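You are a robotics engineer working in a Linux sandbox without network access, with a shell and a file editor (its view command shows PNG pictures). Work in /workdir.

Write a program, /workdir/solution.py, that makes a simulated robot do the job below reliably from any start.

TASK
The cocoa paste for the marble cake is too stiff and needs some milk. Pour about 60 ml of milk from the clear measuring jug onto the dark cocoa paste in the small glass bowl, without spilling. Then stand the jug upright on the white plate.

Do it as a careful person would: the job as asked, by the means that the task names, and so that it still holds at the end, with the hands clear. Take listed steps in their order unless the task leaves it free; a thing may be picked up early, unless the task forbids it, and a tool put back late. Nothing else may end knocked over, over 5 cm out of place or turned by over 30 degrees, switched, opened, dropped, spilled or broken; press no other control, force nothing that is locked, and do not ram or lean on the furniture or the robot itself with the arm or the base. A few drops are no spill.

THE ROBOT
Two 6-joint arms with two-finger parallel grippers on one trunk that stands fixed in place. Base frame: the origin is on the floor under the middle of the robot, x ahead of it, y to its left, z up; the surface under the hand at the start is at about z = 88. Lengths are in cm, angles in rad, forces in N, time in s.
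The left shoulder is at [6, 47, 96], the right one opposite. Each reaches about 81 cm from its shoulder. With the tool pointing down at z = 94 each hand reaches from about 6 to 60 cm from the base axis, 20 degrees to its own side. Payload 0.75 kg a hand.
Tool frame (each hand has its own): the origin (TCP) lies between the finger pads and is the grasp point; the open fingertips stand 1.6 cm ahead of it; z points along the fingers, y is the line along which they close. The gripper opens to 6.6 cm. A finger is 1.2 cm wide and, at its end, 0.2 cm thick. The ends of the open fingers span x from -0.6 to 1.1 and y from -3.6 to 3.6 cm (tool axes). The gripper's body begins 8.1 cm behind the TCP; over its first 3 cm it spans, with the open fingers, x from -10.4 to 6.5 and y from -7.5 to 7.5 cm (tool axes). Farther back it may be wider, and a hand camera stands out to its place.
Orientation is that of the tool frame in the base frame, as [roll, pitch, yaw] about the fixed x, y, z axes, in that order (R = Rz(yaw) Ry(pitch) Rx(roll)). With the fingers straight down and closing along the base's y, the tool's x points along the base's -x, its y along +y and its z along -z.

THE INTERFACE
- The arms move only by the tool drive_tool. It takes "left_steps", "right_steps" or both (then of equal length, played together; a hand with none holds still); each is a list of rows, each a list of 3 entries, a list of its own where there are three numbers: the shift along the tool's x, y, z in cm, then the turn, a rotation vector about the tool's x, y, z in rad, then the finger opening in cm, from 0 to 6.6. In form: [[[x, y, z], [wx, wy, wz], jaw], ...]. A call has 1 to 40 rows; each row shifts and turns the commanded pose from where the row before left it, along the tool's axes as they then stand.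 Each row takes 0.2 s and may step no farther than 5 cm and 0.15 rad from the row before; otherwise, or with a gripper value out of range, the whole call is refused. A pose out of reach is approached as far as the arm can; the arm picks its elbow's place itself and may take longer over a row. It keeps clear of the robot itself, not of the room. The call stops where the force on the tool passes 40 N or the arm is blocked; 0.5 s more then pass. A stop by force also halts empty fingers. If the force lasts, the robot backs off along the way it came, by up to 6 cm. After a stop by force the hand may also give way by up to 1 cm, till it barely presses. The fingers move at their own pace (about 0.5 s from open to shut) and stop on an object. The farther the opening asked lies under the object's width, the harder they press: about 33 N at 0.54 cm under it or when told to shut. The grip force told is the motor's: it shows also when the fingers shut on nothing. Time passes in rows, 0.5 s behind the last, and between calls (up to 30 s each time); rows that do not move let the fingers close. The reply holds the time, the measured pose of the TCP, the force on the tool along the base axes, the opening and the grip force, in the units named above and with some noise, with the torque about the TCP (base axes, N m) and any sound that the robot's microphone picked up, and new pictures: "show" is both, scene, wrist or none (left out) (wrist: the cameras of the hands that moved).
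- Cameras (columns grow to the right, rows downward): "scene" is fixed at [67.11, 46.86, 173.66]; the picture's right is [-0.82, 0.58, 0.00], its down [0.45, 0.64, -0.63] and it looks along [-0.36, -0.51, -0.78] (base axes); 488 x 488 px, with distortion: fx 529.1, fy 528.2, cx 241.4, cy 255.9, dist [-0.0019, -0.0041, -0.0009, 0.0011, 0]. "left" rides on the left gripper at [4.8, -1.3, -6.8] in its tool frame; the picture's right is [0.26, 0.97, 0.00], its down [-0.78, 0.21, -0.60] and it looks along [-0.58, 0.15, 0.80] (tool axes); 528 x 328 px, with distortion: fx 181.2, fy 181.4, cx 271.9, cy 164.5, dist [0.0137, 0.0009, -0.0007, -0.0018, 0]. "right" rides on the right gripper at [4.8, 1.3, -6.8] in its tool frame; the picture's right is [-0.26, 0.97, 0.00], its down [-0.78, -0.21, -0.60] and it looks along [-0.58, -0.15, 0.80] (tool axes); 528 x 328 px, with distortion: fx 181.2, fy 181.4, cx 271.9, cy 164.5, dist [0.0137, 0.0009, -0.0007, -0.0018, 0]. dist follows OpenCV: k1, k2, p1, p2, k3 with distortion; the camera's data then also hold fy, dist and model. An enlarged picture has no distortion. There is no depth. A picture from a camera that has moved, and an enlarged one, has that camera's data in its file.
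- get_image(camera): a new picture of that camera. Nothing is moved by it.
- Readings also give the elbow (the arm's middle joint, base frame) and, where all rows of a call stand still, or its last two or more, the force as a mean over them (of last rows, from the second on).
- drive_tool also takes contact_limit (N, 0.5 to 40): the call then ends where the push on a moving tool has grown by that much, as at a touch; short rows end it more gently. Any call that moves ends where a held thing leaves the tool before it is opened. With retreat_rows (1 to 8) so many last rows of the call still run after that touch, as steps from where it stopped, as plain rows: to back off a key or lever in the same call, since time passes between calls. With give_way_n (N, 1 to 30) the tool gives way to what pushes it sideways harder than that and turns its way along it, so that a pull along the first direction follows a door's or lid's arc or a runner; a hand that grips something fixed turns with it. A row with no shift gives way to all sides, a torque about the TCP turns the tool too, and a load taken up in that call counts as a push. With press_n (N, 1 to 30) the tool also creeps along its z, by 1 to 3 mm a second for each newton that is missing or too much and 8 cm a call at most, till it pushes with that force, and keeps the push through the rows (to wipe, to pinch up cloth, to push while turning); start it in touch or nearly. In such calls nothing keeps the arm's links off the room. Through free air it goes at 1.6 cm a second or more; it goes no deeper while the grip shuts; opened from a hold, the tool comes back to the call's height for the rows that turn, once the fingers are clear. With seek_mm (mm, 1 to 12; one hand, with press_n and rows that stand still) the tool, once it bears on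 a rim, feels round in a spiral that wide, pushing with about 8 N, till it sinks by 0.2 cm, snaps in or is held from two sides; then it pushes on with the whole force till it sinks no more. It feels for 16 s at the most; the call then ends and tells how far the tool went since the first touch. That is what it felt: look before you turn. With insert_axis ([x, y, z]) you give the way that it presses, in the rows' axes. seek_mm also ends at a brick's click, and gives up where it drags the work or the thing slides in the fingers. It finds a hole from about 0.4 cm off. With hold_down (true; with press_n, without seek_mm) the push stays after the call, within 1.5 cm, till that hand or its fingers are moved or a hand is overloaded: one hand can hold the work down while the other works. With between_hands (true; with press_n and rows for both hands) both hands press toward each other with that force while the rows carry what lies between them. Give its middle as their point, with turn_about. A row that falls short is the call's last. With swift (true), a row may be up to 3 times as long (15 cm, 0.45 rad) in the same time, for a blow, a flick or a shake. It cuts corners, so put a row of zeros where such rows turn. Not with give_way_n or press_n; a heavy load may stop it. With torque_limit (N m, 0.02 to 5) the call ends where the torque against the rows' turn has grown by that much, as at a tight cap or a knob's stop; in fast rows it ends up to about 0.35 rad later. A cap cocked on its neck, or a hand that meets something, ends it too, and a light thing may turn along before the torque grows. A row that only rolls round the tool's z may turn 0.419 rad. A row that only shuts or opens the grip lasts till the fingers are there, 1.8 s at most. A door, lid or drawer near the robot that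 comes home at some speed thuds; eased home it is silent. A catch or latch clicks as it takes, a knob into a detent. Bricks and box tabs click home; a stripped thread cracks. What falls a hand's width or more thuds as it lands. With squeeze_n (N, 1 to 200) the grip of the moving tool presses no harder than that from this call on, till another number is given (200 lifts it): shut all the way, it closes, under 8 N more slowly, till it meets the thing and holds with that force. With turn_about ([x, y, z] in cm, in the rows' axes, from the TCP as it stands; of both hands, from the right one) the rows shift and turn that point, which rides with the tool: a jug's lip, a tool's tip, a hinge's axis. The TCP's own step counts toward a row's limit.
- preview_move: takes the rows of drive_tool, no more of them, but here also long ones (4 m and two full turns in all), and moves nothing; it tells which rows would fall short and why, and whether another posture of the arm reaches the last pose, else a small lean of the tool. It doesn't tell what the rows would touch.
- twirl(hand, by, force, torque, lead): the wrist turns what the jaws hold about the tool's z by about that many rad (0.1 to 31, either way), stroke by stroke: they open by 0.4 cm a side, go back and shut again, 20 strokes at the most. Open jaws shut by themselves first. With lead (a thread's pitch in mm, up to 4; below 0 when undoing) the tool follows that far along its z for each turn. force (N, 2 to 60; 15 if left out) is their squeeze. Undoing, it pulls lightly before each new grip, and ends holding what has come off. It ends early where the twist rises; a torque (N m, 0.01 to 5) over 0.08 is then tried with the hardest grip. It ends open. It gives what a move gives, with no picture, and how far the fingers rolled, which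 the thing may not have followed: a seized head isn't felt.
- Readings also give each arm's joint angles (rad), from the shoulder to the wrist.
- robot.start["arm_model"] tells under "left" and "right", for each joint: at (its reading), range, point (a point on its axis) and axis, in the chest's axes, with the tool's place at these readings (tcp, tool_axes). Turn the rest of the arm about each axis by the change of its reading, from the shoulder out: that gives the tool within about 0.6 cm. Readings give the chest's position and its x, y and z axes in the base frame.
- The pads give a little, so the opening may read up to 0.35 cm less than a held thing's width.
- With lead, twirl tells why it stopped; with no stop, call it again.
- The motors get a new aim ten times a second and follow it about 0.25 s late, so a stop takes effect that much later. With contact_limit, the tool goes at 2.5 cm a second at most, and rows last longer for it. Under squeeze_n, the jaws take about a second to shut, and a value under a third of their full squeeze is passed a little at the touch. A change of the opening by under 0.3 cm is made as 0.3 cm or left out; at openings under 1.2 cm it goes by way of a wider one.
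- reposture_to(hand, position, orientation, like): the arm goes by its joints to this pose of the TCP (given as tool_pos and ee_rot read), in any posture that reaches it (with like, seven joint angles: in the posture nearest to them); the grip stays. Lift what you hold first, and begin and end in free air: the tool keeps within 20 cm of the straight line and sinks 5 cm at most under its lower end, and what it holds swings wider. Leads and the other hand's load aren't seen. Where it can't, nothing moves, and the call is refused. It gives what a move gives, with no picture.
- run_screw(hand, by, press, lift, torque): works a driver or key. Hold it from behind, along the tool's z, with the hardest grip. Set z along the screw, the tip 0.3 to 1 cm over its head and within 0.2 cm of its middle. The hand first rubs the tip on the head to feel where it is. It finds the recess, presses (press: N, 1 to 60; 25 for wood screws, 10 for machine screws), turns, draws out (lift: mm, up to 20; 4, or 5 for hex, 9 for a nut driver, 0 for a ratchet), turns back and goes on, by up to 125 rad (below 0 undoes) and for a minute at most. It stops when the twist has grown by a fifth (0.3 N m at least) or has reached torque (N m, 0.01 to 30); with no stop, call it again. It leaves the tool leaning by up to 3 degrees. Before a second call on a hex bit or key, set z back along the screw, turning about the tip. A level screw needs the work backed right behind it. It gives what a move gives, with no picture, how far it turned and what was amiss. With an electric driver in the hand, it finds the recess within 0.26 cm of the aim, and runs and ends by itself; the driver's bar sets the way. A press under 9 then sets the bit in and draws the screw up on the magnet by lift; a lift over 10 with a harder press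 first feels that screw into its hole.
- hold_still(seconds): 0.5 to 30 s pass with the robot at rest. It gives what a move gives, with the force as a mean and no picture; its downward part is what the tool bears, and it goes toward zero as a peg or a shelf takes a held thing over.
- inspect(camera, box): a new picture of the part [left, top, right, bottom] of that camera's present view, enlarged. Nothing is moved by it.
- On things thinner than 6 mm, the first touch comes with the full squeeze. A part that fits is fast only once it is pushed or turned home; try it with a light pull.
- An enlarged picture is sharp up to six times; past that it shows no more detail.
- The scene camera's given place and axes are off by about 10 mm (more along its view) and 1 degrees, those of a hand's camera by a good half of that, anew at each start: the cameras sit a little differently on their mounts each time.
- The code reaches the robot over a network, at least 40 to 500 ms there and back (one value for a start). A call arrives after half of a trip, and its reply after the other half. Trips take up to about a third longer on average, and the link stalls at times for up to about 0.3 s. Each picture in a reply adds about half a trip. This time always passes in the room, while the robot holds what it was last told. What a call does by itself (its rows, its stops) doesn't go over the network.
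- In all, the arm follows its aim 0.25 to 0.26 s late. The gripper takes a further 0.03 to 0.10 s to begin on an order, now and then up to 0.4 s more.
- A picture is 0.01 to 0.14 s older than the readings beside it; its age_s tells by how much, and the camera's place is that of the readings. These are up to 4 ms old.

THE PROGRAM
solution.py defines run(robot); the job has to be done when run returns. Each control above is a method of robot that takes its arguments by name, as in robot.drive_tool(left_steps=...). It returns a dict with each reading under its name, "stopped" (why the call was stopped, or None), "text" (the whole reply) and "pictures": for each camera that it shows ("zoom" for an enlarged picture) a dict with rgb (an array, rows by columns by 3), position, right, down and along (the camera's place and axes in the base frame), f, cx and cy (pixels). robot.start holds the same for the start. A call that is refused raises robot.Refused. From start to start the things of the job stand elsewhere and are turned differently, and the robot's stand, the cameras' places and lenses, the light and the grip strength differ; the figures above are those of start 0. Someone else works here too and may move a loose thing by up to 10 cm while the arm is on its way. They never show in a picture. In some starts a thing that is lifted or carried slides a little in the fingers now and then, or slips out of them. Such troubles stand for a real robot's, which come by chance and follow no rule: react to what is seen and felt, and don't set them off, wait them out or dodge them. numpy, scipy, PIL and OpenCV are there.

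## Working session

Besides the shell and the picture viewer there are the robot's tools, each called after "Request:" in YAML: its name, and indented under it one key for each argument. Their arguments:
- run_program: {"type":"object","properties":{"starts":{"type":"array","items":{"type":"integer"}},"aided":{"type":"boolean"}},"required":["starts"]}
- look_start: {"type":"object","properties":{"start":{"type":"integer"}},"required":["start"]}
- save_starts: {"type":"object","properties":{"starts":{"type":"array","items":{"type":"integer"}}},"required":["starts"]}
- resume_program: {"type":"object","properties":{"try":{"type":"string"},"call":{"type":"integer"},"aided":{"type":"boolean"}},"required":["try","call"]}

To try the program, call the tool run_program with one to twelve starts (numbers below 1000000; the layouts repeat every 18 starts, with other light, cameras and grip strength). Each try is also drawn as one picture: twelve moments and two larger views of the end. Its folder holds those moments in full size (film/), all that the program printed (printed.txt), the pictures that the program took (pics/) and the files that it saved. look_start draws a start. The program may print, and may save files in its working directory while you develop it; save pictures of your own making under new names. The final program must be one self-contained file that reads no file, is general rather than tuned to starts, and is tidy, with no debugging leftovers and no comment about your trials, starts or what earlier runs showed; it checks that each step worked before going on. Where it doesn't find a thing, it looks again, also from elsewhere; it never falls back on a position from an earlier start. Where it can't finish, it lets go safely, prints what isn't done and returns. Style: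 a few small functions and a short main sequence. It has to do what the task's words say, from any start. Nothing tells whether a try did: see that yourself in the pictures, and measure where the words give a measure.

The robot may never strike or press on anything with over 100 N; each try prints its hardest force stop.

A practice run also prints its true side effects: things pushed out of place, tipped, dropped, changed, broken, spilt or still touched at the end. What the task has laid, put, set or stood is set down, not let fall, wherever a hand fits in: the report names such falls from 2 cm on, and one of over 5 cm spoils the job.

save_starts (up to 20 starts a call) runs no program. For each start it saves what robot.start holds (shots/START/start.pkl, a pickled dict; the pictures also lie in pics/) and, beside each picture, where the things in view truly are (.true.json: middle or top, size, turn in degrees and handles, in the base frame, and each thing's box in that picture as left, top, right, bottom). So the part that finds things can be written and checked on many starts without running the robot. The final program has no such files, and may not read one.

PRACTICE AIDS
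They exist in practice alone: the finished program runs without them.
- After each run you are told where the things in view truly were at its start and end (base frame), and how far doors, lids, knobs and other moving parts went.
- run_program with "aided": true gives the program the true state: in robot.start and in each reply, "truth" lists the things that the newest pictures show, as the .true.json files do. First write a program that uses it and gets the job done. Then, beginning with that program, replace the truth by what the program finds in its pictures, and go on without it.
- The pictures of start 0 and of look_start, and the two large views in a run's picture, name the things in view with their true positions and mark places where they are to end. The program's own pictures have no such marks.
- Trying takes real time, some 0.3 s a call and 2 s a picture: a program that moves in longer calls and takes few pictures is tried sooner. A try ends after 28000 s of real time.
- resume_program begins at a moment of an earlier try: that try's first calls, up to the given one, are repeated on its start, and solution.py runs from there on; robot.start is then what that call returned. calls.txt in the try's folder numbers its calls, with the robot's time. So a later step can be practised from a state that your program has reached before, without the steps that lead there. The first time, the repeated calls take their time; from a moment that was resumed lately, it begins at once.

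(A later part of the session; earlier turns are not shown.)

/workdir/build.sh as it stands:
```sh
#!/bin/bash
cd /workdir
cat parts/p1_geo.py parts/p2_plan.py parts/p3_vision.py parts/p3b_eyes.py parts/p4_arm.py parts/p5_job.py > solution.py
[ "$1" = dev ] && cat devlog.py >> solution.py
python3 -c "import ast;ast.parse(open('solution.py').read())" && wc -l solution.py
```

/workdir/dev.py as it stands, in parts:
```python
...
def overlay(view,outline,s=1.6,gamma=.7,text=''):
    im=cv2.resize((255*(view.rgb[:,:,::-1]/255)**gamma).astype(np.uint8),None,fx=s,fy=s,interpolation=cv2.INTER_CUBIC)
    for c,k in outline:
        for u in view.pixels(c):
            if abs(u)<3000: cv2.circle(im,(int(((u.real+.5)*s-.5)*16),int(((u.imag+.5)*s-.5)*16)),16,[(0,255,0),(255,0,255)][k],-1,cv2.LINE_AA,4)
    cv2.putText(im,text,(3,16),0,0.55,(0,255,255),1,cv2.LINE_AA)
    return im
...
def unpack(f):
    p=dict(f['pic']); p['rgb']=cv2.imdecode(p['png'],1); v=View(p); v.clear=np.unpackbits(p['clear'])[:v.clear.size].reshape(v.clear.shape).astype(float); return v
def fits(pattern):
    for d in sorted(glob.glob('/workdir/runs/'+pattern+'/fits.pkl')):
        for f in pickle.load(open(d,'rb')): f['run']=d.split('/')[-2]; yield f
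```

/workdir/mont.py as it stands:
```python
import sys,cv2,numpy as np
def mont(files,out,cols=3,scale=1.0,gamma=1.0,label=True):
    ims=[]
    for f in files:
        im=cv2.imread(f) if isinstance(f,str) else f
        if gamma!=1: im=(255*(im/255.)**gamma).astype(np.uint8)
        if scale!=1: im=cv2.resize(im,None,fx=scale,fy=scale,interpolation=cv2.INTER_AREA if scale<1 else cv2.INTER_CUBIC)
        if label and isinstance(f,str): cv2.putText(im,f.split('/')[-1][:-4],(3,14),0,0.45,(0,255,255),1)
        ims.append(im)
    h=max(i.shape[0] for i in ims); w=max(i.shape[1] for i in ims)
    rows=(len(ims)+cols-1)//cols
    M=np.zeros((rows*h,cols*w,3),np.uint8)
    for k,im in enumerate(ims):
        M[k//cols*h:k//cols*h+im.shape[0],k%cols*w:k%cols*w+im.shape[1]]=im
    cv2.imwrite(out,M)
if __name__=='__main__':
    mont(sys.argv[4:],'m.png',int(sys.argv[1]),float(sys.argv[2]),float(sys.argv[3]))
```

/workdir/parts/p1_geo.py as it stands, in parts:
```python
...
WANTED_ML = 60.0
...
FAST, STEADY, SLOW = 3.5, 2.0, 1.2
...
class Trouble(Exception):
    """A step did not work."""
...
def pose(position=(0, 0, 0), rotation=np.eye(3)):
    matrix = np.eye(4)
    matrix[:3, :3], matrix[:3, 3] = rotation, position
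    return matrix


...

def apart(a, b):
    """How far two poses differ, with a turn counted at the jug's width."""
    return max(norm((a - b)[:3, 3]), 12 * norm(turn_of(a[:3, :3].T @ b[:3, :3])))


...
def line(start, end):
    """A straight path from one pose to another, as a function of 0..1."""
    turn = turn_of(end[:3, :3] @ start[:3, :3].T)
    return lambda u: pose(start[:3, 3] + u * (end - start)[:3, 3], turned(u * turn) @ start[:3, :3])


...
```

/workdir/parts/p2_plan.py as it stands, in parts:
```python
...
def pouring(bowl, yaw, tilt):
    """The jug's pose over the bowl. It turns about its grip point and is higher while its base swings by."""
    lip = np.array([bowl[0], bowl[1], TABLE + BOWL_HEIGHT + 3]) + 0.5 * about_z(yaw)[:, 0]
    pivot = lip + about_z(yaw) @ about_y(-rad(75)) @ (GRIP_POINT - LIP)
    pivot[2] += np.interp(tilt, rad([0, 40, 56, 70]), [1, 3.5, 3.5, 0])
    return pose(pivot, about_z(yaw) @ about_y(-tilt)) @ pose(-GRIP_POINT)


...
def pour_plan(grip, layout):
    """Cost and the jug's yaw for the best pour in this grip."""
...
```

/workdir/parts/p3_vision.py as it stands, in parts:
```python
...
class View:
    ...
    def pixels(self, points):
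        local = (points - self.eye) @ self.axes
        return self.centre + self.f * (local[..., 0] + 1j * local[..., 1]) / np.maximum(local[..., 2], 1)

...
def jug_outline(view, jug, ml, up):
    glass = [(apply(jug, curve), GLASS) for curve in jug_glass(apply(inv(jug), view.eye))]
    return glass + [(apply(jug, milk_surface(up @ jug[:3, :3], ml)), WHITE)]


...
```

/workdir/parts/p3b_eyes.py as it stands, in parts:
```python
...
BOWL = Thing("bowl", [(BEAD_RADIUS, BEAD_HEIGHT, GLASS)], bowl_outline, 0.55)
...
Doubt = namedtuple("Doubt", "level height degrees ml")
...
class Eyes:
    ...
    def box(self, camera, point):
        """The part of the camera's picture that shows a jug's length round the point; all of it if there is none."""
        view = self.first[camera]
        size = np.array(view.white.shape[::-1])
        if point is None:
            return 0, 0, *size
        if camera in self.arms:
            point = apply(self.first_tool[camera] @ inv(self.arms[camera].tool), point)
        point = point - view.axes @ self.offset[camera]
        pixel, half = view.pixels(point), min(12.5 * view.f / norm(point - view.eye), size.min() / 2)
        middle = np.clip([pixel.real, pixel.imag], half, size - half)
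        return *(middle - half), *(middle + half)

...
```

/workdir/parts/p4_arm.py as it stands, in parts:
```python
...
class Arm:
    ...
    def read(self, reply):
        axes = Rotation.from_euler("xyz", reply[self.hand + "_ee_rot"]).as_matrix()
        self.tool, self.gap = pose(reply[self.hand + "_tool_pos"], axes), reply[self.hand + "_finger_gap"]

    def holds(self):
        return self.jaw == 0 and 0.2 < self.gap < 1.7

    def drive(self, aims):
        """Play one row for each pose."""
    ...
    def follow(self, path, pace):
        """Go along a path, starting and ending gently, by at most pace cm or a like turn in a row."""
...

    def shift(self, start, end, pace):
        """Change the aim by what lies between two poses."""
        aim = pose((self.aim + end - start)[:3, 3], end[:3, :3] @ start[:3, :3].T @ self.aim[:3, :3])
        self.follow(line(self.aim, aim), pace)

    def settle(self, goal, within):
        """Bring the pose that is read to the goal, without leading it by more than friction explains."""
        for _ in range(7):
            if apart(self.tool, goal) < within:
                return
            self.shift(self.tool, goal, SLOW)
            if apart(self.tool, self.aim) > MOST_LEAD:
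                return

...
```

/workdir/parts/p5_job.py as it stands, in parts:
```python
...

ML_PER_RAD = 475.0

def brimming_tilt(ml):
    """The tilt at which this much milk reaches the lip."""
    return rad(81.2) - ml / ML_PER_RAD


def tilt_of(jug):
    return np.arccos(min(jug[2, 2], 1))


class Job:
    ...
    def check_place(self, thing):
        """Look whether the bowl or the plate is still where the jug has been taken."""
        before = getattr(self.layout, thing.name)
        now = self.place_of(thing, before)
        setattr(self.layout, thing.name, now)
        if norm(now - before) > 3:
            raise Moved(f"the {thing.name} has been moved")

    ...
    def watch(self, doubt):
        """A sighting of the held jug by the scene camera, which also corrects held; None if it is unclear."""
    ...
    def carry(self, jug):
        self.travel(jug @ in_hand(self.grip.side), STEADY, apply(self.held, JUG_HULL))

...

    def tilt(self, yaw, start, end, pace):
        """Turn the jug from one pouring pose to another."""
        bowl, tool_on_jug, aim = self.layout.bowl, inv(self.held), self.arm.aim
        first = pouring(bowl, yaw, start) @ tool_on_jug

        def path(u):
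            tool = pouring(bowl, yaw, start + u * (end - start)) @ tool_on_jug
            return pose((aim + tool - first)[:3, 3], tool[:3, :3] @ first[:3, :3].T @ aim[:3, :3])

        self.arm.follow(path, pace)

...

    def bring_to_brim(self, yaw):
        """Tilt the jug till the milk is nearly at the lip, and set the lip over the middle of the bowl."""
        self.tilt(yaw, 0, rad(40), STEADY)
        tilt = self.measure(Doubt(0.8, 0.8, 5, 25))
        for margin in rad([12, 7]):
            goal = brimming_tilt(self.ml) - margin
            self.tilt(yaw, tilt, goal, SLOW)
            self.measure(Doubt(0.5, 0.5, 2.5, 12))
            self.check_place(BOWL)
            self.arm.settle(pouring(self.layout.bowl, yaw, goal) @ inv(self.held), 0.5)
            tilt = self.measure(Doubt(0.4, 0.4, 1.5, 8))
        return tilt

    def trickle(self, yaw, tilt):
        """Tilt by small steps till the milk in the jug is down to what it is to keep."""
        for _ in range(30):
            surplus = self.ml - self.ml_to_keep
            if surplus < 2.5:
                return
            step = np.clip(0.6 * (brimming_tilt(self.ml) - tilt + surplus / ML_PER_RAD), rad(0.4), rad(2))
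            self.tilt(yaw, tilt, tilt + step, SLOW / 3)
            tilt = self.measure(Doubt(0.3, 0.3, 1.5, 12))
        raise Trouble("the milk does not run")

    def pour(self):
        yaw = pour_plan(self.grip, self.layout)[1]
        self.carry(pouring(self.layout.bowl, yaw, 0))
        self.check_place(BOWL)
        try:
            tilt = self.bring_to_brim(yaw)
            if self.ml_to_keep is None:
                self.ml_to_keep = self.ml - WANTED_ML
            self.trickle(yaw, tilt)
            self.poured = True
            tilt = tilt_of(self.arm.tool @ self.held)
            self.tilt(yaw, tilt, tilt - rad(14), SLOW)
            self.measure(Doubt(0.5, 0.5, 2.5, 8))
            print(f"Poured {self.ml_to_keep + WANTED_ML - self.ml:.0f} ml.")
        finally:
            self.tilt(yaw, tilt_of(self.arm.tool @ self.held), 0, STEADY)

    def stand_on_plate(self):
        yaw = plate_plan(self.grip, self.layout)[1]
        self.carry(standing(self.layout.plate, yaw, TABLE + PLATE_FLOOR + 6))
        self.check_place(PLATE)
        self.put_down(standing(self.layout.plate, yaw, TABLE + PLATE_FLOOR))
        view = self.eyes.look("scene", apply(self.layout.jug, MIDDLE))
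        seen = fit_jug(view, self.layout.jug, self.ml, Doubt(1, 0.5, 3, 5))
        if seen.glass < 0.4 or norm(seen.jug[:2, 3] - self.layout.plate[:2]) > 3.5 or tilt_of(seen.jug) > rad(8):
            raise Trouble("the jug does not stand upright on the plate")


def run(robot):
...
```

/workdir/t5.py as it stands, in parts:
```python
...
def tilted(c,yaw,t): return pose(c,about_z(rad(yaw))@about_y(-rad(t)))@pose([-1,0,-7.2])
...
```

```bash
cd /workdir && cat runs/014_start11/dev.txt | cut -c1-200; cd runs/014_start11; python3 ../../mont.py 5 0.66 1 o00[4-9].jpg o01[0-3].jpg o01[89].jpg o02*.jpg; mv m.png ../../m.png
```

```text
   0.0 survey
   1.9     jaw left 3.6 gap 3.59 [ 29.87  19.2  117.65] TRUE [40.3, 14.3, 95.2] yaw -98.0 tilt 0 z [88.0, 102.5]
  12.1     jaw right 3.6 gap 3.59 [ 30.05 -46.99 115.83] TRUE [40.3, 14.3, 95.2] yaw -98.0 tilt 0 z [88.0, 102.5]
  17.1   o001 plate [65.23 11.29 88.49] 0.87 TRUE [64.0, 11.0, 89.0] yaw -90.0 tilt 0 z [88.0, 90.0]
  17.1   o002 fit_st [41.61 15.98 88.14] yaw -97.9 tilt 0.8 ml 133.9 g 0.88 w 0.80 moved 0.3 1deg TRUE [40.3, 14.3, 95.2] yaw -98.0 tilt 0 z [88.0, 102.5]
  17.1   o003 bowl [41.37 -6.6  87.72] 0.89 TRUE [40.2, -6.8, 92.5] yaw -172.0 tilt 0 z [88.0, 97.0]
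  17.1 pick_up Grip(hand='left', side=1)
  33.5   o004 aim_at [41.09 16.53 88.09] yaw -96.6 tilt 0.5 ml 146.4 g 0.81 w 0.63 moved 0.5 1deg TRUE [40.3, 14.3, 95.2] yaw -98.0 tilt 0 z [88.0, 102.5]
  37.2   o005 aim_at [41.2  16.46 88.51] yaw -97.1 tilt 1.6 ml 134.7 g 0.63 w 0.70 moved 0.3 1deg TRUE [40.3, 14.3, 95.2] yaw -98.0 tilt 0 z [88.0, 102.5]
  43.2     settle 2 calls, off 0.16 [ 0.04  0.07 -0.14] lead [ 0.08  0.01 -0.4 ] 0.4deg F [0.3, -4.4, 4.6] gap 3.59
  43.2   o006 aim_at [41.55 16.26 88.63] yaw -96.8 tilt 2.5 ml 136.4 g 0.50 w 0.67 moved 0.5 1deg TRUE [40.3, 14.3, 95.2] yaw -98.0 tilt 0 z [88.0, 102.5]
  47.7     settle 2 calls, off 0.08 [ 0.02  0.04 -0.07] lead [ 0.18 -0.13 -0.08] 0.4deg F [-5.1, 8.9, 1.6] gap 3.59
  49.6     jaw left 0.0 gap 0.89 [40.3   6.55 97.42] TRUE [40.5, 14.3, 95.3] yaw -96.0 tilt 0 z [88.0, 102.5]
  49.6 pour
  49.6 carry [ 41.08  -6.73 106.44] yaw -160.0 tilt 0.0
  60.2   o007 bowl [41.54 -6.78 88.04] 0.68 TRUE [40.2, -6.8, 92.5] yaw -172.0 tilt 0 z [88.0, 97.0]
  67.3   o008 watch [ 34.   -10.27 104.55] yaw -162.1 tilt 43.2 ml 142.3 g 0.85 w 0.74 moved 1.2 5deg TRUE [36.2, -8.5, 110.8] yaw -162.0 tilt 45 z [99.3, 122.3]
  72.4   o009 watch [ 32.29 -11.12 105.  ] yaw -162.2 tilt 51.4 ml 147.5 g 0.87 w 0.78 moved 0.2 1deg TRUE [35.3, -9.0, 110.6] yaw -163.0 tilt 53 z [99.1, 122.2]
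  72.4   o010 bowl [41.52 -6.77 88.01] 0.83 TRUE [40.2, -6.8, 92.5] yaw -172.0 tilt 0 z [88.0, 97.0]
  76.6     settle 1 calls, off 0.33 [ 0.14  0.23 -0.18] lead [ 0.02 -0.27  0.55] 1.1deg F [-12.7, 17.8, -12.4] gap 0.91
  78.2   o011 watch [ 31.06 -10.43 104.89] yaw -159.6 tilt 52.3 ml 148.4 g 0.88 w 0.78 moved 0.1 0deg TRUE [34.3, -8.6, 110.5] yaw -160.0 tilt 54 z [99.2, 121.8]
  82.4   o012 watch [ 30.1  -11.01 105.34] yaw -160.3 tilt 56.3 ml 135.9 g 0.87 w 0.79 moved 0.0 0deg TRUE [33.7, -9.1, 110.6] yaw -161.0 tilt 57 z [99.4, 121.9]
  82.4   o013 bowl [41.48 -6.71 87.91] 0.87 TRUE [40.2, -6.8, 92.5] yaw -172.0 tilt 0 z [88.0, 97.0]
  82.4     settle 0 calls, off 0.30 [ 0.04 -0.07  0.28] lead [ 0.18 -0.02  0.14] 0.7deg F [-2.8, 3.4, 0.2] gap 0.91
  86.8   o014 watch [ 30.17 -11.06 105.25] yaw -160.6 tilt 56.2 ml 134.6 g 0.87 w 0.79 moved 0.1 0deg TRUE [33.7, -9.1, 110.5] yaw -161.0 tilt 57 z [99.3, 121.8]
  86.8 trickle -2.792526803190927 0.9800539156733608
  91.2   o015 watch [ 29.77 -11.22 104.7 ] yaw -160.8 tilt 58.1 ml 134.4 g 0.87 w 0.79 moved 0.1 0deg TRUE [33.5, -9.2, 109.8] yaw -161.0 tilt 59 z [98.6, 121.0]
  95.5   o016 watch [ 29.22 -11.25 104.12] yaw -160.9 tilt 59.9 ml 134.2 g 0.87 w 0.78 moved 0.2 0deg TRUE [33.2, -9.3, 109.1] yaw -161.0 tilt 61 z [98.0, 120.3]
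 100.1   o017 watch [ 29.01 -11.41 103.92] yaw -161.1 tilt 61.8 ml 134.6 g 0.86 w 0.79 moved 0.0 0deg TRUE [33.1, -9.3, 108.8] yaw -161.0 tilt 63 z [97.7, 119.8]
 104.8   o018 watch [ 28.7  -11.53 103.6 ] yaw -160.8 tilt 63.3 ml 134.4 g 0.84 w 0.78 moved 0.1 0deg TRUE [32.9, -9.4, 108.3] yaw -161.0 tilt 65 z [97.3, 119.3]
 109.3   o019 watch [ 28.26 -11.63 102.93] yaw -160.9 tilt 65.7 ml 133.9 g 0.85 w 0.77 moved 0.1 0deg TRUE [32.6, -9.5, 107.4] yaw -161.0 tilt 67 z [96.6, 118.3]
 114.0   o020 watch [ 27.95 -11.81 102.95] yaw -162.1 tilt 67.2 ml 134.2 g 0.85 w 0.76 moved 0.1 0deg TRUE [32.4, -9.6, 107.3] yaw -162.0 tilt 68 z [96.5, 118.1]
 118.6   o021 watch [ 27.4  -12.02 102.82] yaw -163.0 tilt 69.2 ml 116.6 g 0.85 w 0.76 moved 0.1 0deg TRUE [32.1, -9.8, 107.1] yaw -162.0 tilt 70 z [96.4, 117.8]
 123.3   o022 watch [ 27.09 -12.04 102.6 ] yaw -164.3 tilt 70.7 ml 100.1 g 0.85 w 0.78 moved 0.2 0deg TRUE [31.9, -9.9, 106.8] yaw -163.0 tilt 72 z [96.2, 117.4]
 127.3   o023 watch [ 26.89 -12.03 102.58] yaw -163.2 tilt 71.8 ml 86.7 g 0.86 w 0.75 moved 0.0 0deg TRUE [31.8, -9.9, 106.6] yaw -163.0 tilt 73 z [96.1, 117.1]
 131.0   o024 watch [ 26.78 -12.01 102.49] yaw -164.0 tilt 72.1 ml 81.2 g 0.86 w 0.77 moved 0.1 0deg TRUE [31.7, -9.9, 106.6] yaw -162.0 tilt 73 z [96.1, 117.0]
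 134.8   o025 watch [ 26.9  -12.13 102.64] yaw -162.2 tilt 72.2 ml 74.8 g 0.86 w 0.79 moved 0.3 1deg TRUE [31.7, -9.9, 106.5] yaw -162.0 tilt 73 z [96.0, 116.9]
 140.3   o026 watch [ 29.82 -11.15 102.99] yaw -159.4 tilt 59.1 ml 74.7 g 0.84 w 0.76 moved 0.1 1deg TRUE [33.8, -9.3, 108.1] yaw -159.0 tilt 60 z [97.0, 119.3]
 147.4 stand_on_plate
 147.4 carry [65.23 11.26 94.6 ] yaw -150.0 tilt 0.0
 155.6   o027 plate [65.25 11.13 88.55] 0.71 TRUE [64.0, 11.0, 89.0] yaw -90.0 tilt 0 z [88.0, 90.0]
 155.6 put_down [65.25 11.13 88.6 ] yaw -150.0 tilt 0.0
 155.6   o028 watch [66.13 11.15 94.47] yaw -151.0 tilt 3.5 ml 77.3 g 0.86 w 0.59 moved 1.1 2deg TRUE [64.0, 10.6, 101.4] yaw -151.0 tilt 5 z [93.2, 109.6]
 159.9     settle 1 calls, off 0.23 [0.09 0.2  0.01] lead [-0.01 -0.1  -0.07] 1.3deg F [3.2, -1.5, 3.0] gap 0.89
 159.9   o029 watch [65.34 11.29 92.27] yaw -150.7 tilt 1.0 ml 93.3 g 0.85 w 0.52 moved 0.4 1deg TRUE [63.1, 10.4, 99.4] yaw -150.0 tilt 2 z [91.8, 107.1]
 162.7     settle 1 calls, off 0.20 [-0.15 -0.07  0.1 ] lead [ 0.15 -0.03 -0.17] 1.2deg F [1.5, 1.3, 2.0] gap 0.89
 165.8     settle 2 calls, off 0.12 [-0.05 -0.08  0.07] lead [ 0.24  0.18 -0.56] 0.6deg F [-3.1, -0.5, 3.9] gap 0.87
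 165.8 withdraw
 168.6     jaw left 3.6 gap 3.57 [56.    5.39 97.66] TRUE [63.0, 10.1, 95.9] yaw -149.0 tilt 0 z [88.6, 103.1]
 185.8   o030 stand_ [65.48 11.27 88.92] yaw -149.5 tilt 1.6 ml 72.3 g 0.90 w 0.58 moved 0.2 2deg TRUE [63.0, 10.1, 95.9] yaw -149.0 tilt 0 z [88.6, 103.1]
 185.8 end; calls 98 real 635 s
```

View /workdir/m.png

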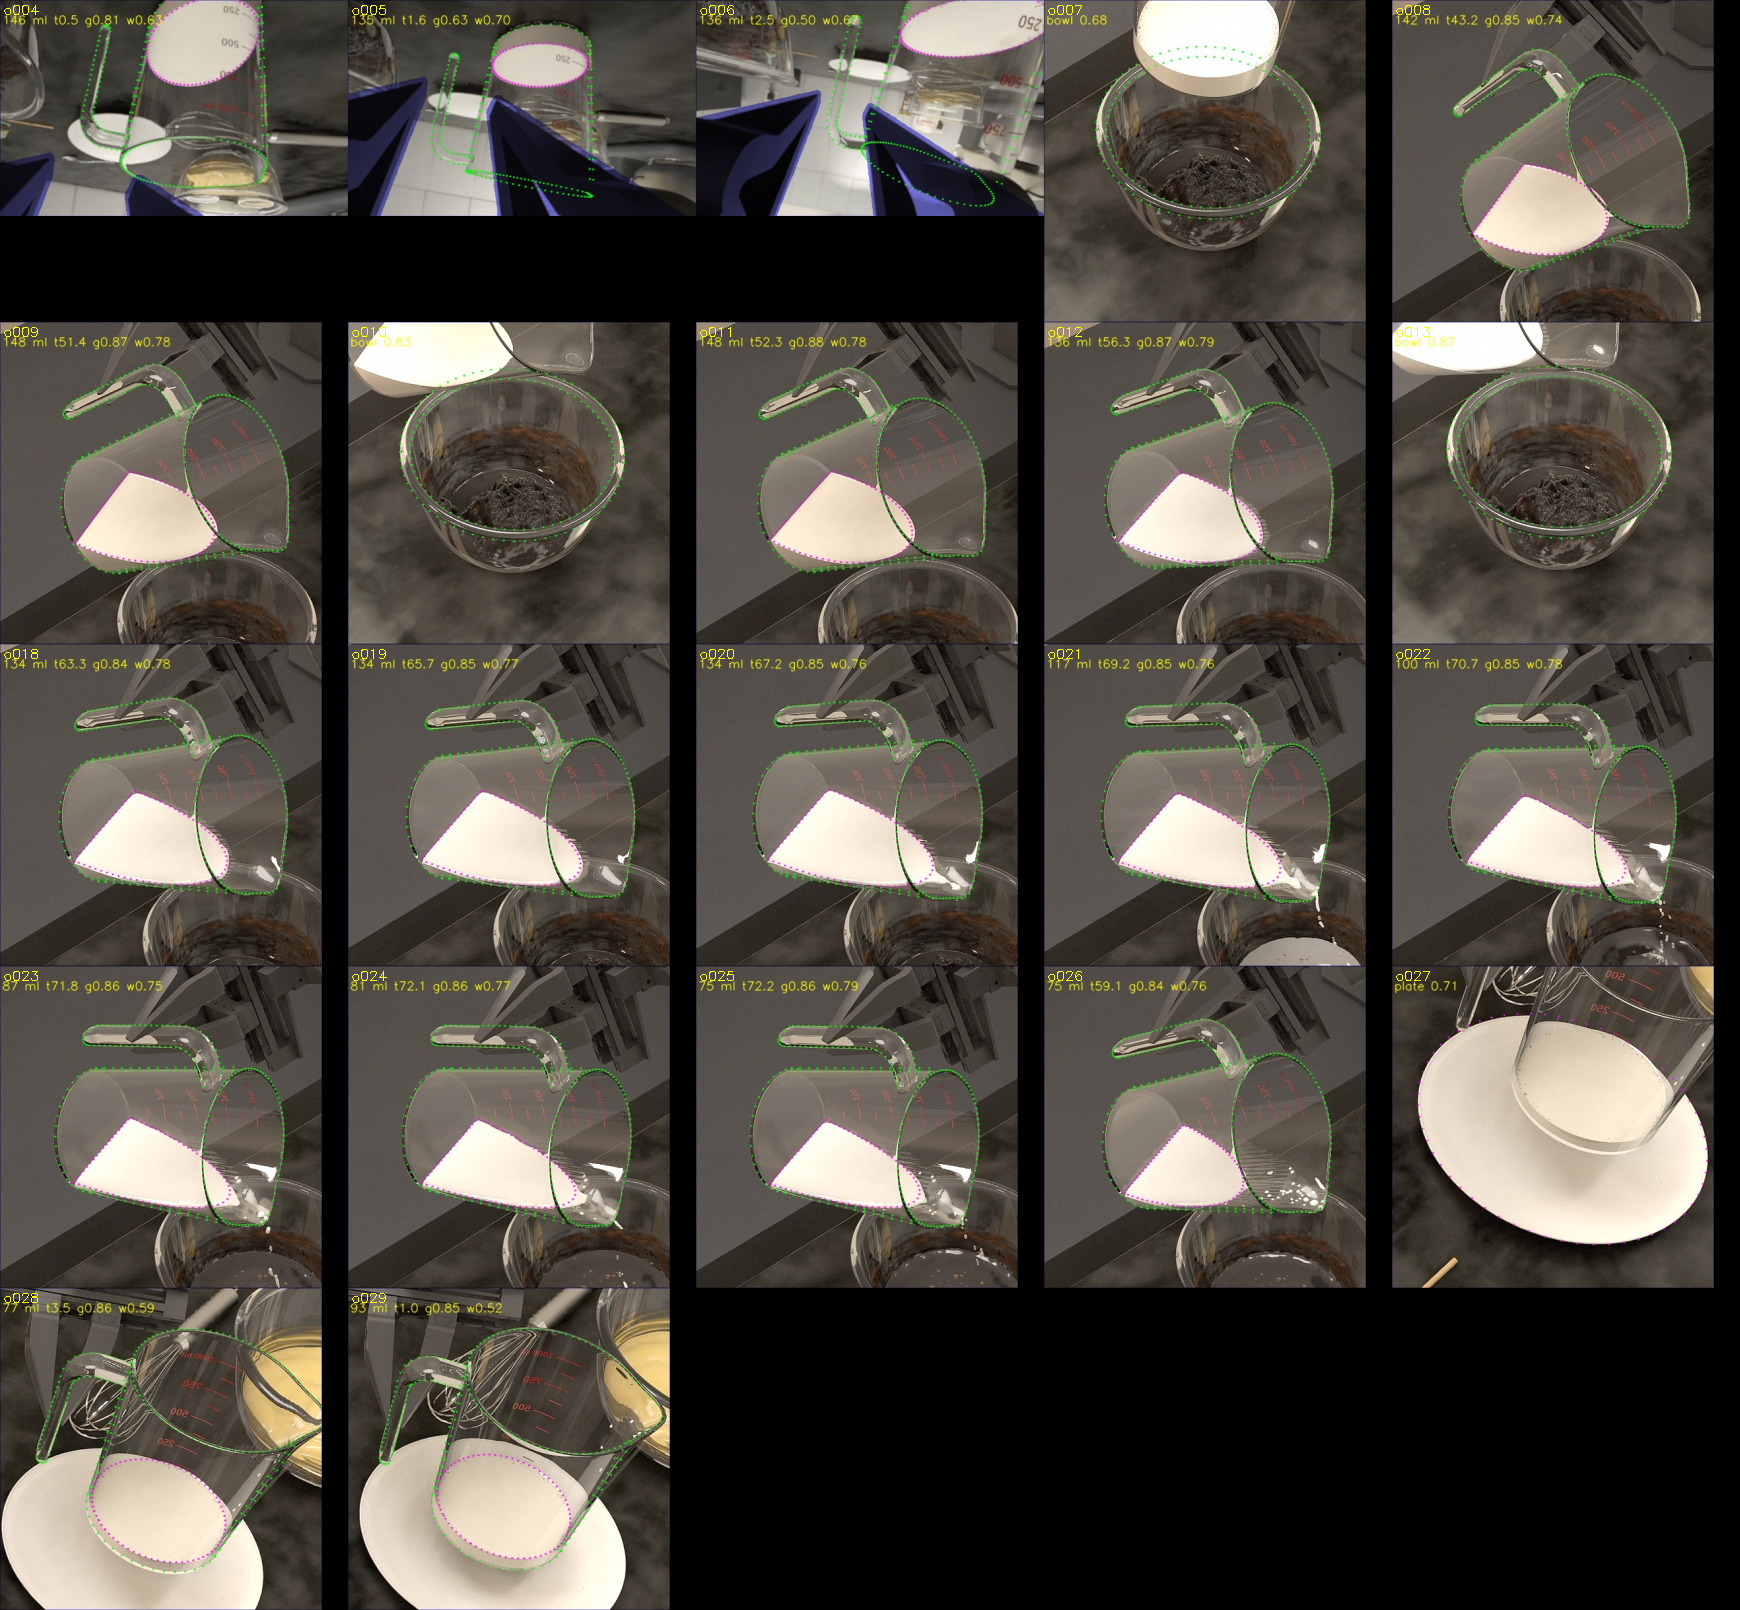

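```bash
cd /workdir && cat > t13.py <<'E'
from dev import *
F={f['n']:f for f in fits('014*')}; out=[]
for n in (11,14,20,25):
    f=F[n]; v=unpack(f); J,ml=f['seen'][:2]
    out.append(cv2.resize(v.rgb[170:420,60:400,::-1],None,fx=2.3,fy=2.3,interpolation=cv2.INTER_CUBIC))
    out.append(overlay(v,jug_outline(v,J,ml,np.array([0,0,1.])),2.3,1)[391:966,138:920])
mont([out[i] for i in (0,1,2,3,6,7)],'m.png',2)
E
python3 t13.py
```

```text
(no output)
```

View /workdir/m.png

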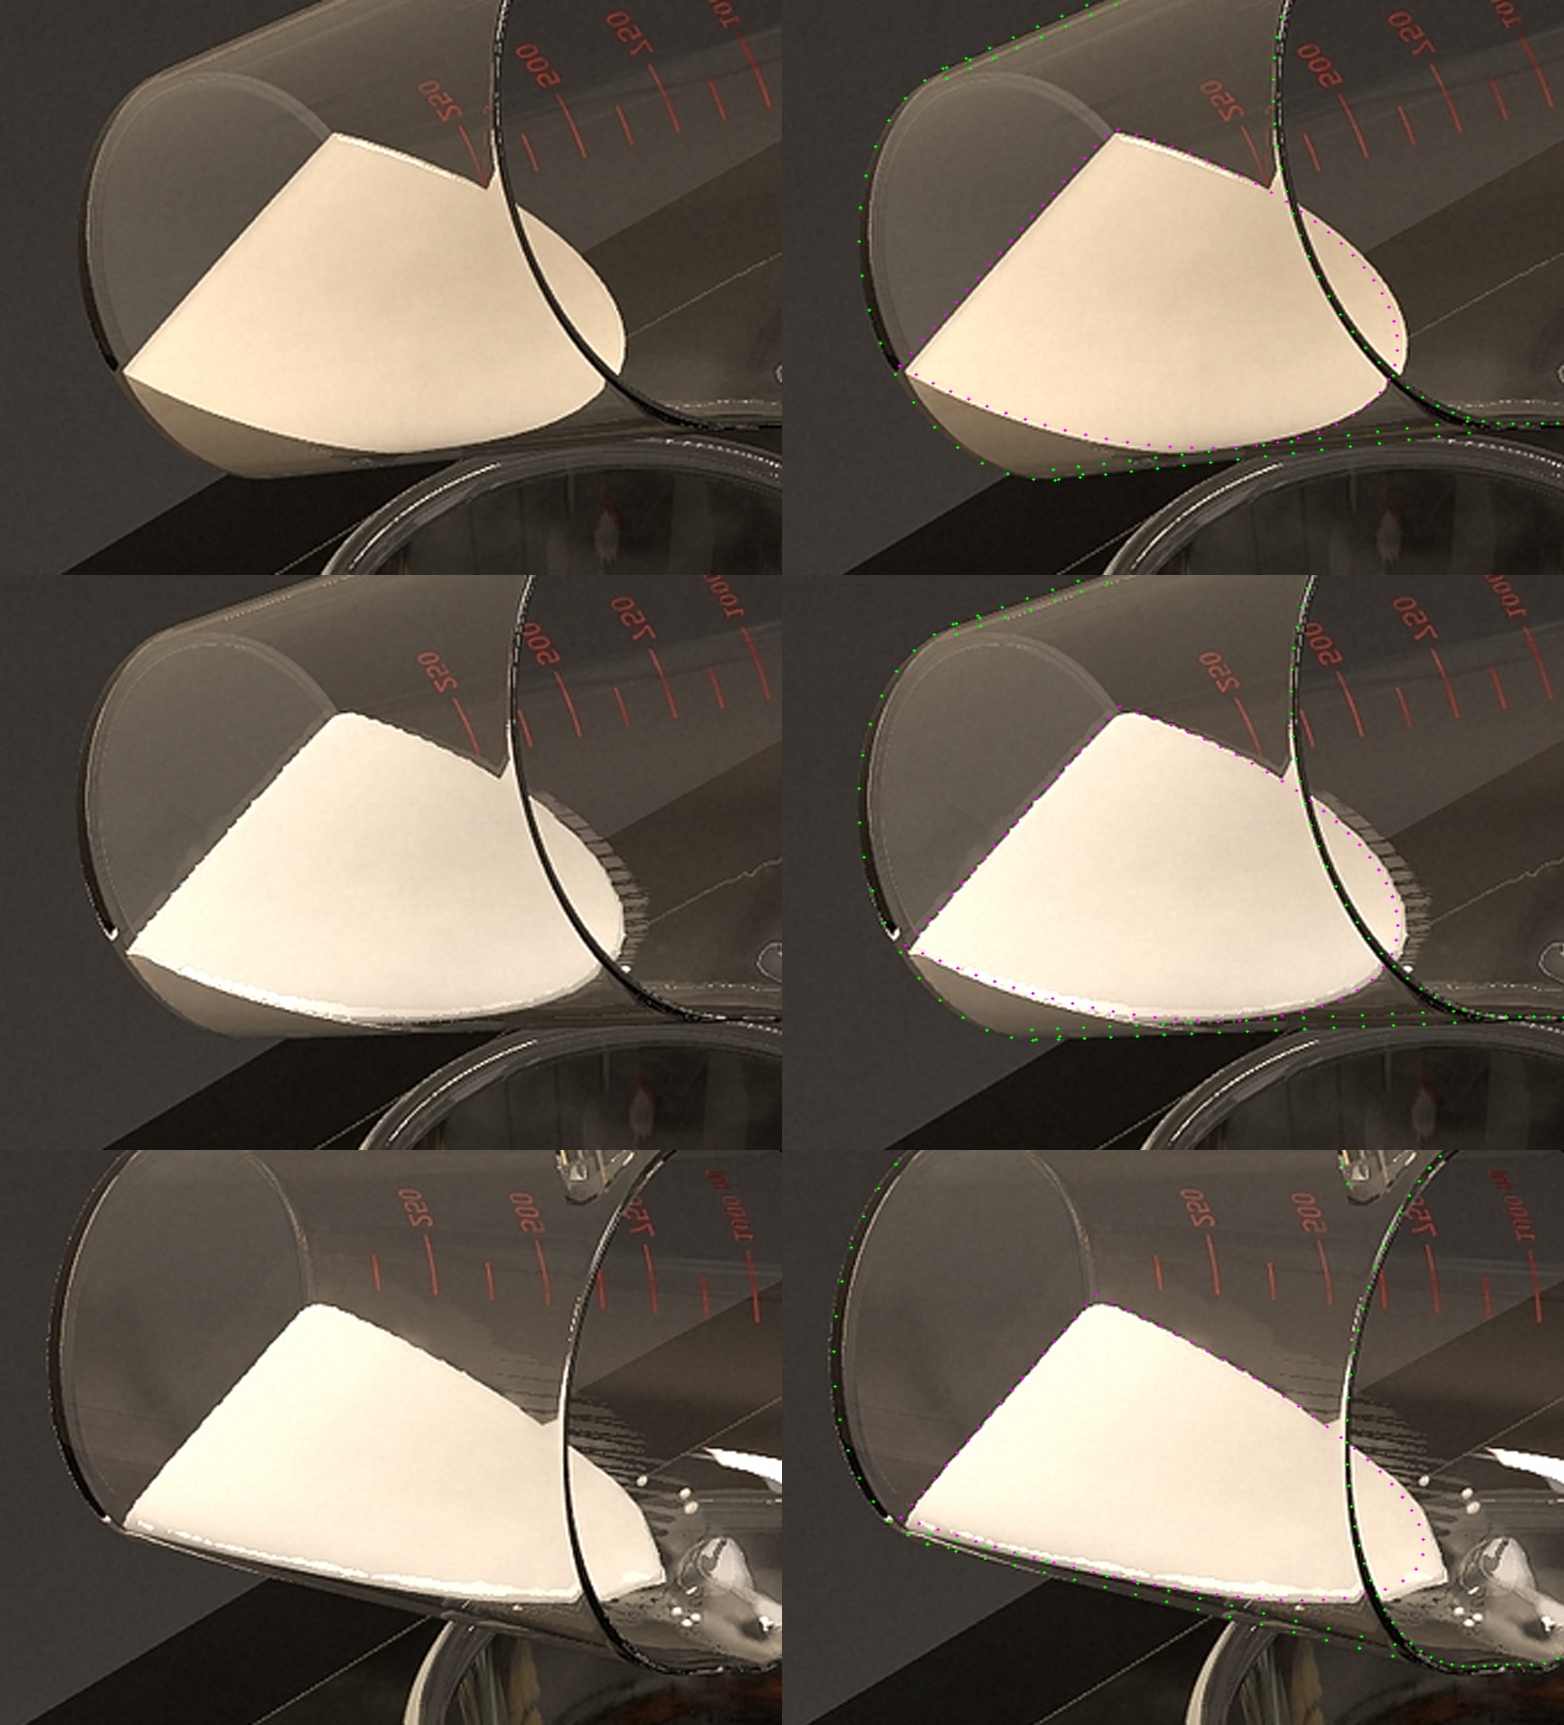

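```bash
cd /workdir
python3 - <<'E'
s=open('/workdir/parts/p3b_eyes.py').read()
old=s[s.index("        pixel, half = view.pixels(point), min("):s.index("        middle = np.clip([pixel")]
s=s.replace(old,"        pixel, half = view.pixels(point), size * min(12.5 * view.f / norm(point - view.eye) / size.min(), 0.5)\n")
open('/workdir/parts/p3b_eyes.py','w').write(s)
s=open('/workdir/parts/p5_job.py').read()
s=s.replace("ML_PER_RAD = 475.0","ML_PER_RAD = 550.0").replace("rad(81.2)","rad(81)")
a=s.index("    def bring_to_brim"); b=s.index("    def stand_on_plate")
s=s[:a]+'''    def bring_to_brim(self, yaw):
        """Tilt the jug till the milk is nearly at the lip, with the lip over the middle of the bowl."""
        self.tilt(yaw, 0, rad(42), STEADY)
        self.measure(Doubt(0.8, 0.8, 5, 25))
        for margin in rad([9, 4.5]):
            self.check_place(BOWL)
            goal = brimming_tilt(self.ml) - margin
            self.arm.settle(pouring(self.layout.bowl, yaw, goal) @ inv(self.held), 0.4)
            self.measure(Doubt(0.5, 0.5, 2.5, 12))

    def trickle(self, yaw):
        """Tilt by small steps till the milk in the jug is down to what it is to keep, then stop the flow."""
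        for _ in range(25):
            if self.ml < self.ml_to_keep + 2.5:
                break
            self.tilt(yaw, np.clip(0.65 * (brimming_tilt(self.ml_to_keep) - self.tilted()), rad(0.4), rad(2.5)), SLOW / 3)
            self.measure(Doubt(0.3, 0.3, 1.5, 15))
        self.tilt(yaw, -rad(9), SLOW)
        self.measure(Doubt(0.4, 0.4, 2, 8))

    def pour(self):
        yaw = pour_plan(self.grip, self.layout)[1]
        self.carry(pouring(self.layout.bowl, yaw, 0))
        self.check_place(BOWL)
        try:
            self.bring_to_brim(yaw)
            if self.ml_to_keep is None:
                self.ml_to_keep = self.ml - WANTED_ML
            for _ in range(2):
                if not self.poured:
                    self.trickle(yaw)
                    self.poured = self.ml < self.ml_to_keep + 5
        finally:
            if self.arm.holds():
                self.tilt(yaw, -self.tilted(), STEADY)
        if not self.poured:
            raise Trouble("too little milk has run out")
        print(f"Poured {self.ml_to_keep + WANTED_ML - self.ml:.0f} ml.")

'''+s[b:]
a=s.index("    def tilt(self"); b=s.index("    def bring_to_brim")
s=s[:a]+'''    def tilted(self):
        return tilt_of(self.arm.tool @ self.held)

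    def tilt(self, yaw, angle, pace):
        """Tilt the jug over the bowl by so much more."""
        def tool(u):
            return pouring(self.layout.bowl, yaw, start + u * angle) @ inv(self.held)

        start, aim = self.tilted(), self.arm.aim
        self.arm.follow(lambda u: carried_along(aim, tool(0), tool(u)), pace)

    def measure(self, doubt):
        """Let the milk come to rest, then read how much is in the tilted jug."""
        self.arm.drive([self.arm.aim] * 4)
        seen = self.watch(doubt)
        if seen is None or seen.white < 0.35:
            raise Trouble("the milk in the jug is not to be seen")
        self.ml = seen.ml

'''+s[b:]
s=s.replace("self.tilt(yaw, 0, rad(42), STEADY)","self.tilt(yaw, rad(42), STEADY)")
open('/workdir/parts/p5_job.py','w').write(s)
s=open('/workdir/parts/p4_arm.py').read()
a=s.index("    def shift"); b=s.index("    def settle")
s=s[:a]+s[b:]
s=s.replace("self.shift(self.tool, goal, SLOW)","self.follow(line(self.aim, carried_along(self.aim, self.tool, goal)), SLOW)")
open('/workdir/parts/p4_arm.py','w').write(s)
s=open('/workdir/parts/p1_geo.py').read()
s=s.replace('''def apart(a, b):''','''def carried_along(frame, start, end):
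    """The pose, shifted and turned by what lies between two others."""
    return pose((frame + end - start)[:3, 3], end[:3, :3] @ start[:3, :3].T @ frame[:3, :3])


def apart(a, b):''')
open('/workdir/parts/p1_geo.py','w').write(s)
E
./build.sh dev
```

```text
1130 solution.py
```

Request:
run_program:
  starts: [108,110,111,114,116,120]
  aided: true

```text
start 108: the program ran to its end; ended at 90 s after 38 calls; force stops 0; side effects: none; picture: runs/015_start108/film.png
truly, at the start (base frame, cm): measuring jug middle [39.1, 23.6, 95.2], turned 83.0 degrees; small glass bowl middle [46.6, -14.2, 92.5], turned -17.0 degrees; side plate middle [64.0, 16.0, 89.0], turned -90.0 degrees; oven glove middle [35.7, -76.9, 89.4], turned -86.0 degrees; pastry brush middle [63.0, -44.5, 88.6], turned -2.0 degrees
truly, at the end (base frame, cm): measuring jug middle [39.1, 23.6, 95.2], turned 83.0 degrees; small glass bowl middle [46.6, -14.2, 92.5], turned -17.0 degrees; side plate middle [64.0, 16.0, 89.0], turned -90.0 degrees; kitchen scale tare button middle [41.6, 74.2, 89.9], slid to -0.0 (shut 0.0, open 0.2); kitchen scale middle [50.0, 80.0, 88.9], turned -88.0 degrees
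truly, parts that move: kitchen scale tare button slides from 0 (shut) to 2 (open) mm: -0 at the start, -0 to -0 on the way, -0 at the end; baking cupboard drawer slides from 0 (shut) to 475 (open) mm: 0 at the start, 0 to 0 on the way, 0 at the end; top tool cabinet drawer slides from 0 (shut) to 475 (open) mm: 0 at the start, 0 to 0 on the way, 0 at the end
Trying again: the jug is not before the hand.
Trying again: the jug is not before the hand.
Not done: pouring the milk, standing the jug on the plate.

start 110: the program ran to its end; ended at 216 s after 111 calls; force stops 0; side effects: none; picture: runs/015_start110/film.png
truly, at the start (base frame, cm): measuring jug middle [36.5, -5.5, 95.2], turned -176.0 degrees; small glass bowl middle [51.4, -30.8, 92.5], turned -74.0 degrees; side plate middle [64.0, 1.0, 89.0], turned -90.0 degrees; kitchen scale tare button middle [41.6, 59.2, 89.9], slid to -0.0 (shut 0.0, open 0.2); kitchen scale middle [50.0, 65.0, 88.9], turned -88.0 degrees; whisk middle [53.5, 21.0, 90.7], turned -87.0 degrees
truly, at the end (base frame, cm): measuring jug middle [32.8, -32.7, 95.2], turned 70.0 degrees; small glass bowl middle [51.4, -30.8, 92.5], turned -74.0 degrees; side plate middle [64.0, 1.0, 89.0], turned -90.0 degrees; oven glove middle [35.7, -91.9, 89.4], turned -86.0 degrees; kitchen scale tare button middle [41.6, 59.2, 89.9], slid to -0.0 (shut 0.0, open 0.2); kitchen scale middle [50.0, 65.0, 88.9], turned -88.0 degrees
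truly, parts that move: kitchen scale tare button slides from 0 (shut) to 2 (open) mm: -0 at the start, -0 to -0 on the way, -0 at the end; baking cupboard drawer slides from 0 (shut) to 475 (open) mm: 0 at the start, 0 to 0 on the way, 0 at the end
Poured 74 ml.
Trying again: there is no clear way for the right hand.
Trying again: there is no clear way for the right hand.
Not done:  standing the jug on the plate.

start 111: the program ran to its end; ended at 384 s after 202 calls; force stops 0; side effects: none; picture: runs/015_start111/film.png
truly, at the start (base frame, cm): measuring jug middle [36.0, -6.7, 95.2], turned -3.0 degrees; small glass bowl middle [49.5, -28.8, 92.5], turned -111.0 degrees; side plate middle [64.0, 1.0, 89.0], turned -90.0 degrees; kitchen scale tare button middle [41.6, 59.2, 89.9], slid to -0.0 (shut 0.0, open 0.2); kitchen scale middle [50.0, 65.0, 88.9], turned -88.0 degrees; whisk middle [53.5, 21.0, 90.7], turned -87.0 degrees
truly, at the end (base frame, cm): measuring jug middle [33.9, -10.9, 95.2], turned 160.0 degrees; small glass bowl middle [49.5, -28.8, 92.5], turned -111.0 degrees; side plate middle [64.0, 1.0, 89.0], turned -90.0 degrees; kitchen scale tare button middle [41.6, 59.2, 89.9], slid to -0.0 (shut 0.0, open 0.2); kitchen scale middle [50.0, 65.0, 88.9], turned -88.0 degrees
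truly, parts that move: kitchen scale tare button slides from 0 (shut) to 2 (open) mm: -0 at the start, -0 to -0 on the way, -0 at the end; baking cupboard drawer slides from 0 (shut) to 475 (open) mm: 0 at the start, 0 to 0 on the way, 0 at the end
Trying again: the jug is not before the hand.
Poured 60 ml.
Trying again: there is no clear way for the left hand.
Not done:  standing the jug on the plate.

start 114: the program ran to its end; ended at 119 s after 44 calls; force stops 0; side effects: none; picture: runs/015_start114/film.png
truly, at the start (base frame, cm): measuring jug middle [37.2, 6.9, 95.2], turned -75.0 degrees; small glass bowl middle [38.1, -19.5, 92.5], turned 71.0 degrees; side plate middle [64.0, 6.0, 89.0], turned -90.0 degrees; kitchen scale tare button middle [41.6, 64.2, 89.9], slid to -0.0 (shut 0.0, open 0.2); whisk middle [53.5, 26.0, 90.7], turned -87.0 degrees; kitchen scale middle [50.0, 70.0, 88.9], turned -88.0 degrees
truly, at the end (base frame, cm): measuring jug middle [37.2, 6.9, 95.2], turned -75.0 degrees; small glass bowl middle [38.1, -19.5, 92.5], turned 71.0 degrees; side plate middle [64.0, 6.0, 89.0], turned -90.0 degrees; kitchen scale tare button middle [41.6, 64.2, 89.9], slid to -0.0 (shut 0.0, open 0.2); kitchen scale middle [50.0, 70.0, 88.9], turned -88.0 degrees
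truly, parts that move: kitchen scale tare button slides from 0 (shut) to 2 (open) mm: -0 at the start, -0 to -0 on the way, -0 at the end; baking cupboard drawer slides from 0 (shut) to 475 (open) mm: 0 at the start, 0 to 0 on the way, 0 at the end
Trying again: the jug is not before the hand.
Trying again: the jug is not before the hand.
Not done: pouring the milk, standing the jug on the plate.

start 116: the program ran to its end; ended at 60 s after 26 calls; force stops 0; side effects: none; picture: runs/015_start116/film.png
truly, at the start (base frame, cm): measuring jug middle [38.6, 16.0, 95.2], turned 110.0 degrees; small glass bowl middle [34.4, -10.6, 92.5], turned 127.0 degrees; side plate middle [64.0, 11.0, 89.0], turned -90.0 degrees; whisk middle [53.5, 31.0, 90.7], turned -87.0 degrees; pastry brush middle [63.0, -49.5, 88.6], turned -2.0 degrees; oven glove middle [35.7, -81.9, 89.4], turned -86.0 degrees; loaf tin middle [65.5, -39.5, 91.5], turned 2.0 degrees
truly, at the end (base frame, cm): measuring jug middle [38.6, 16.0, 95.2], turned 110.0 degrees; small glass bowl middle [34.4, -10.6, 92.5], turned 127.0 degrees; side plate middle [64.0, 11.0, 89.0], turned -90.0 degrees; kitchen scale tare button middle [41.6, 69.2, 89.9], slid to -0.0 (shut 0.0, open 0.2); kitchen scale middle [50.0, 75.0, 88.9], turned -88.0 degrees
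truly, parts that move: kitchen scale tare button slides from 0 (shut) to 2 (open) mm: -0 at the start, -0 to -0 on the way, -0 at the end
Trying again: the jug is not before the hand.
Trying again: the jug is not before the hand.
Not done: pouring the milk, standing the jug on the plate.

start 120: the program ran to its end; ended at 95 s after 40 calls; force stops 0; side effects: none; picture: runs/015_start120/film.png
truly, at the start (base frame, cm): measuring jug middle [48.3, 9.7, 95.2], turned 89.0 degrees; small glass bowl middle [42.9, -12.0, 92.5], turned -16.0 degrees; side plate middle [69.0, 21.0, 89.0], turned -90.0 degrees; oven glove middle [40.7, -71.9, 89.4], turned -86.0 degrees
truly, at the end (base frame, cm): measuring jug middle [48.3, 9.7, 95.2], turned 89.0 degrees; small glass bowl middle [42.9, -12.0, 92.5], turned -16.0 degrees; side plate middle [69.0, 21.0, 89.0], turned -90.0 degrees; oven glove middle [40.7, -71.9, 89.4], turned -86.0 degrees; kitchen scale tare button middle [46.6, 79.2, 89.9], slid to -0.0 (shut 0.0, open 0.2); kitchen scale middle [55.0, 85.0, 88.9], turned -88.0 degrees
truly, parts that move: kitchen scale tare button slides from 0 (shut) to 2 (open) mm: -0 at the start, -0 to -0 on the way, -0 at the end; baking cupboard drawer slides from 0 (shut) to 475 (open) mm: 0 at the start, 0 to 0 on the way, 0 at the end
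Trying again: the jug is not before the hand.
Trying again: the jug is not before the hand.
Not done: pouring the milk, standing the jug on the plate.
```

```bash
cd /workdir; tail -qn1 runs/015*/dev.txt
```

```text
  90.1 end; calls 38 real 150 s
 216.3 end; calls 111 real 728 s
 383.9 end; calls 202 real 1167 s
 118.7 end; calls 44 real 169 s
  59.5 end; calls 26 real 109 s
  94.8 end; calls 40 real 160 s
```

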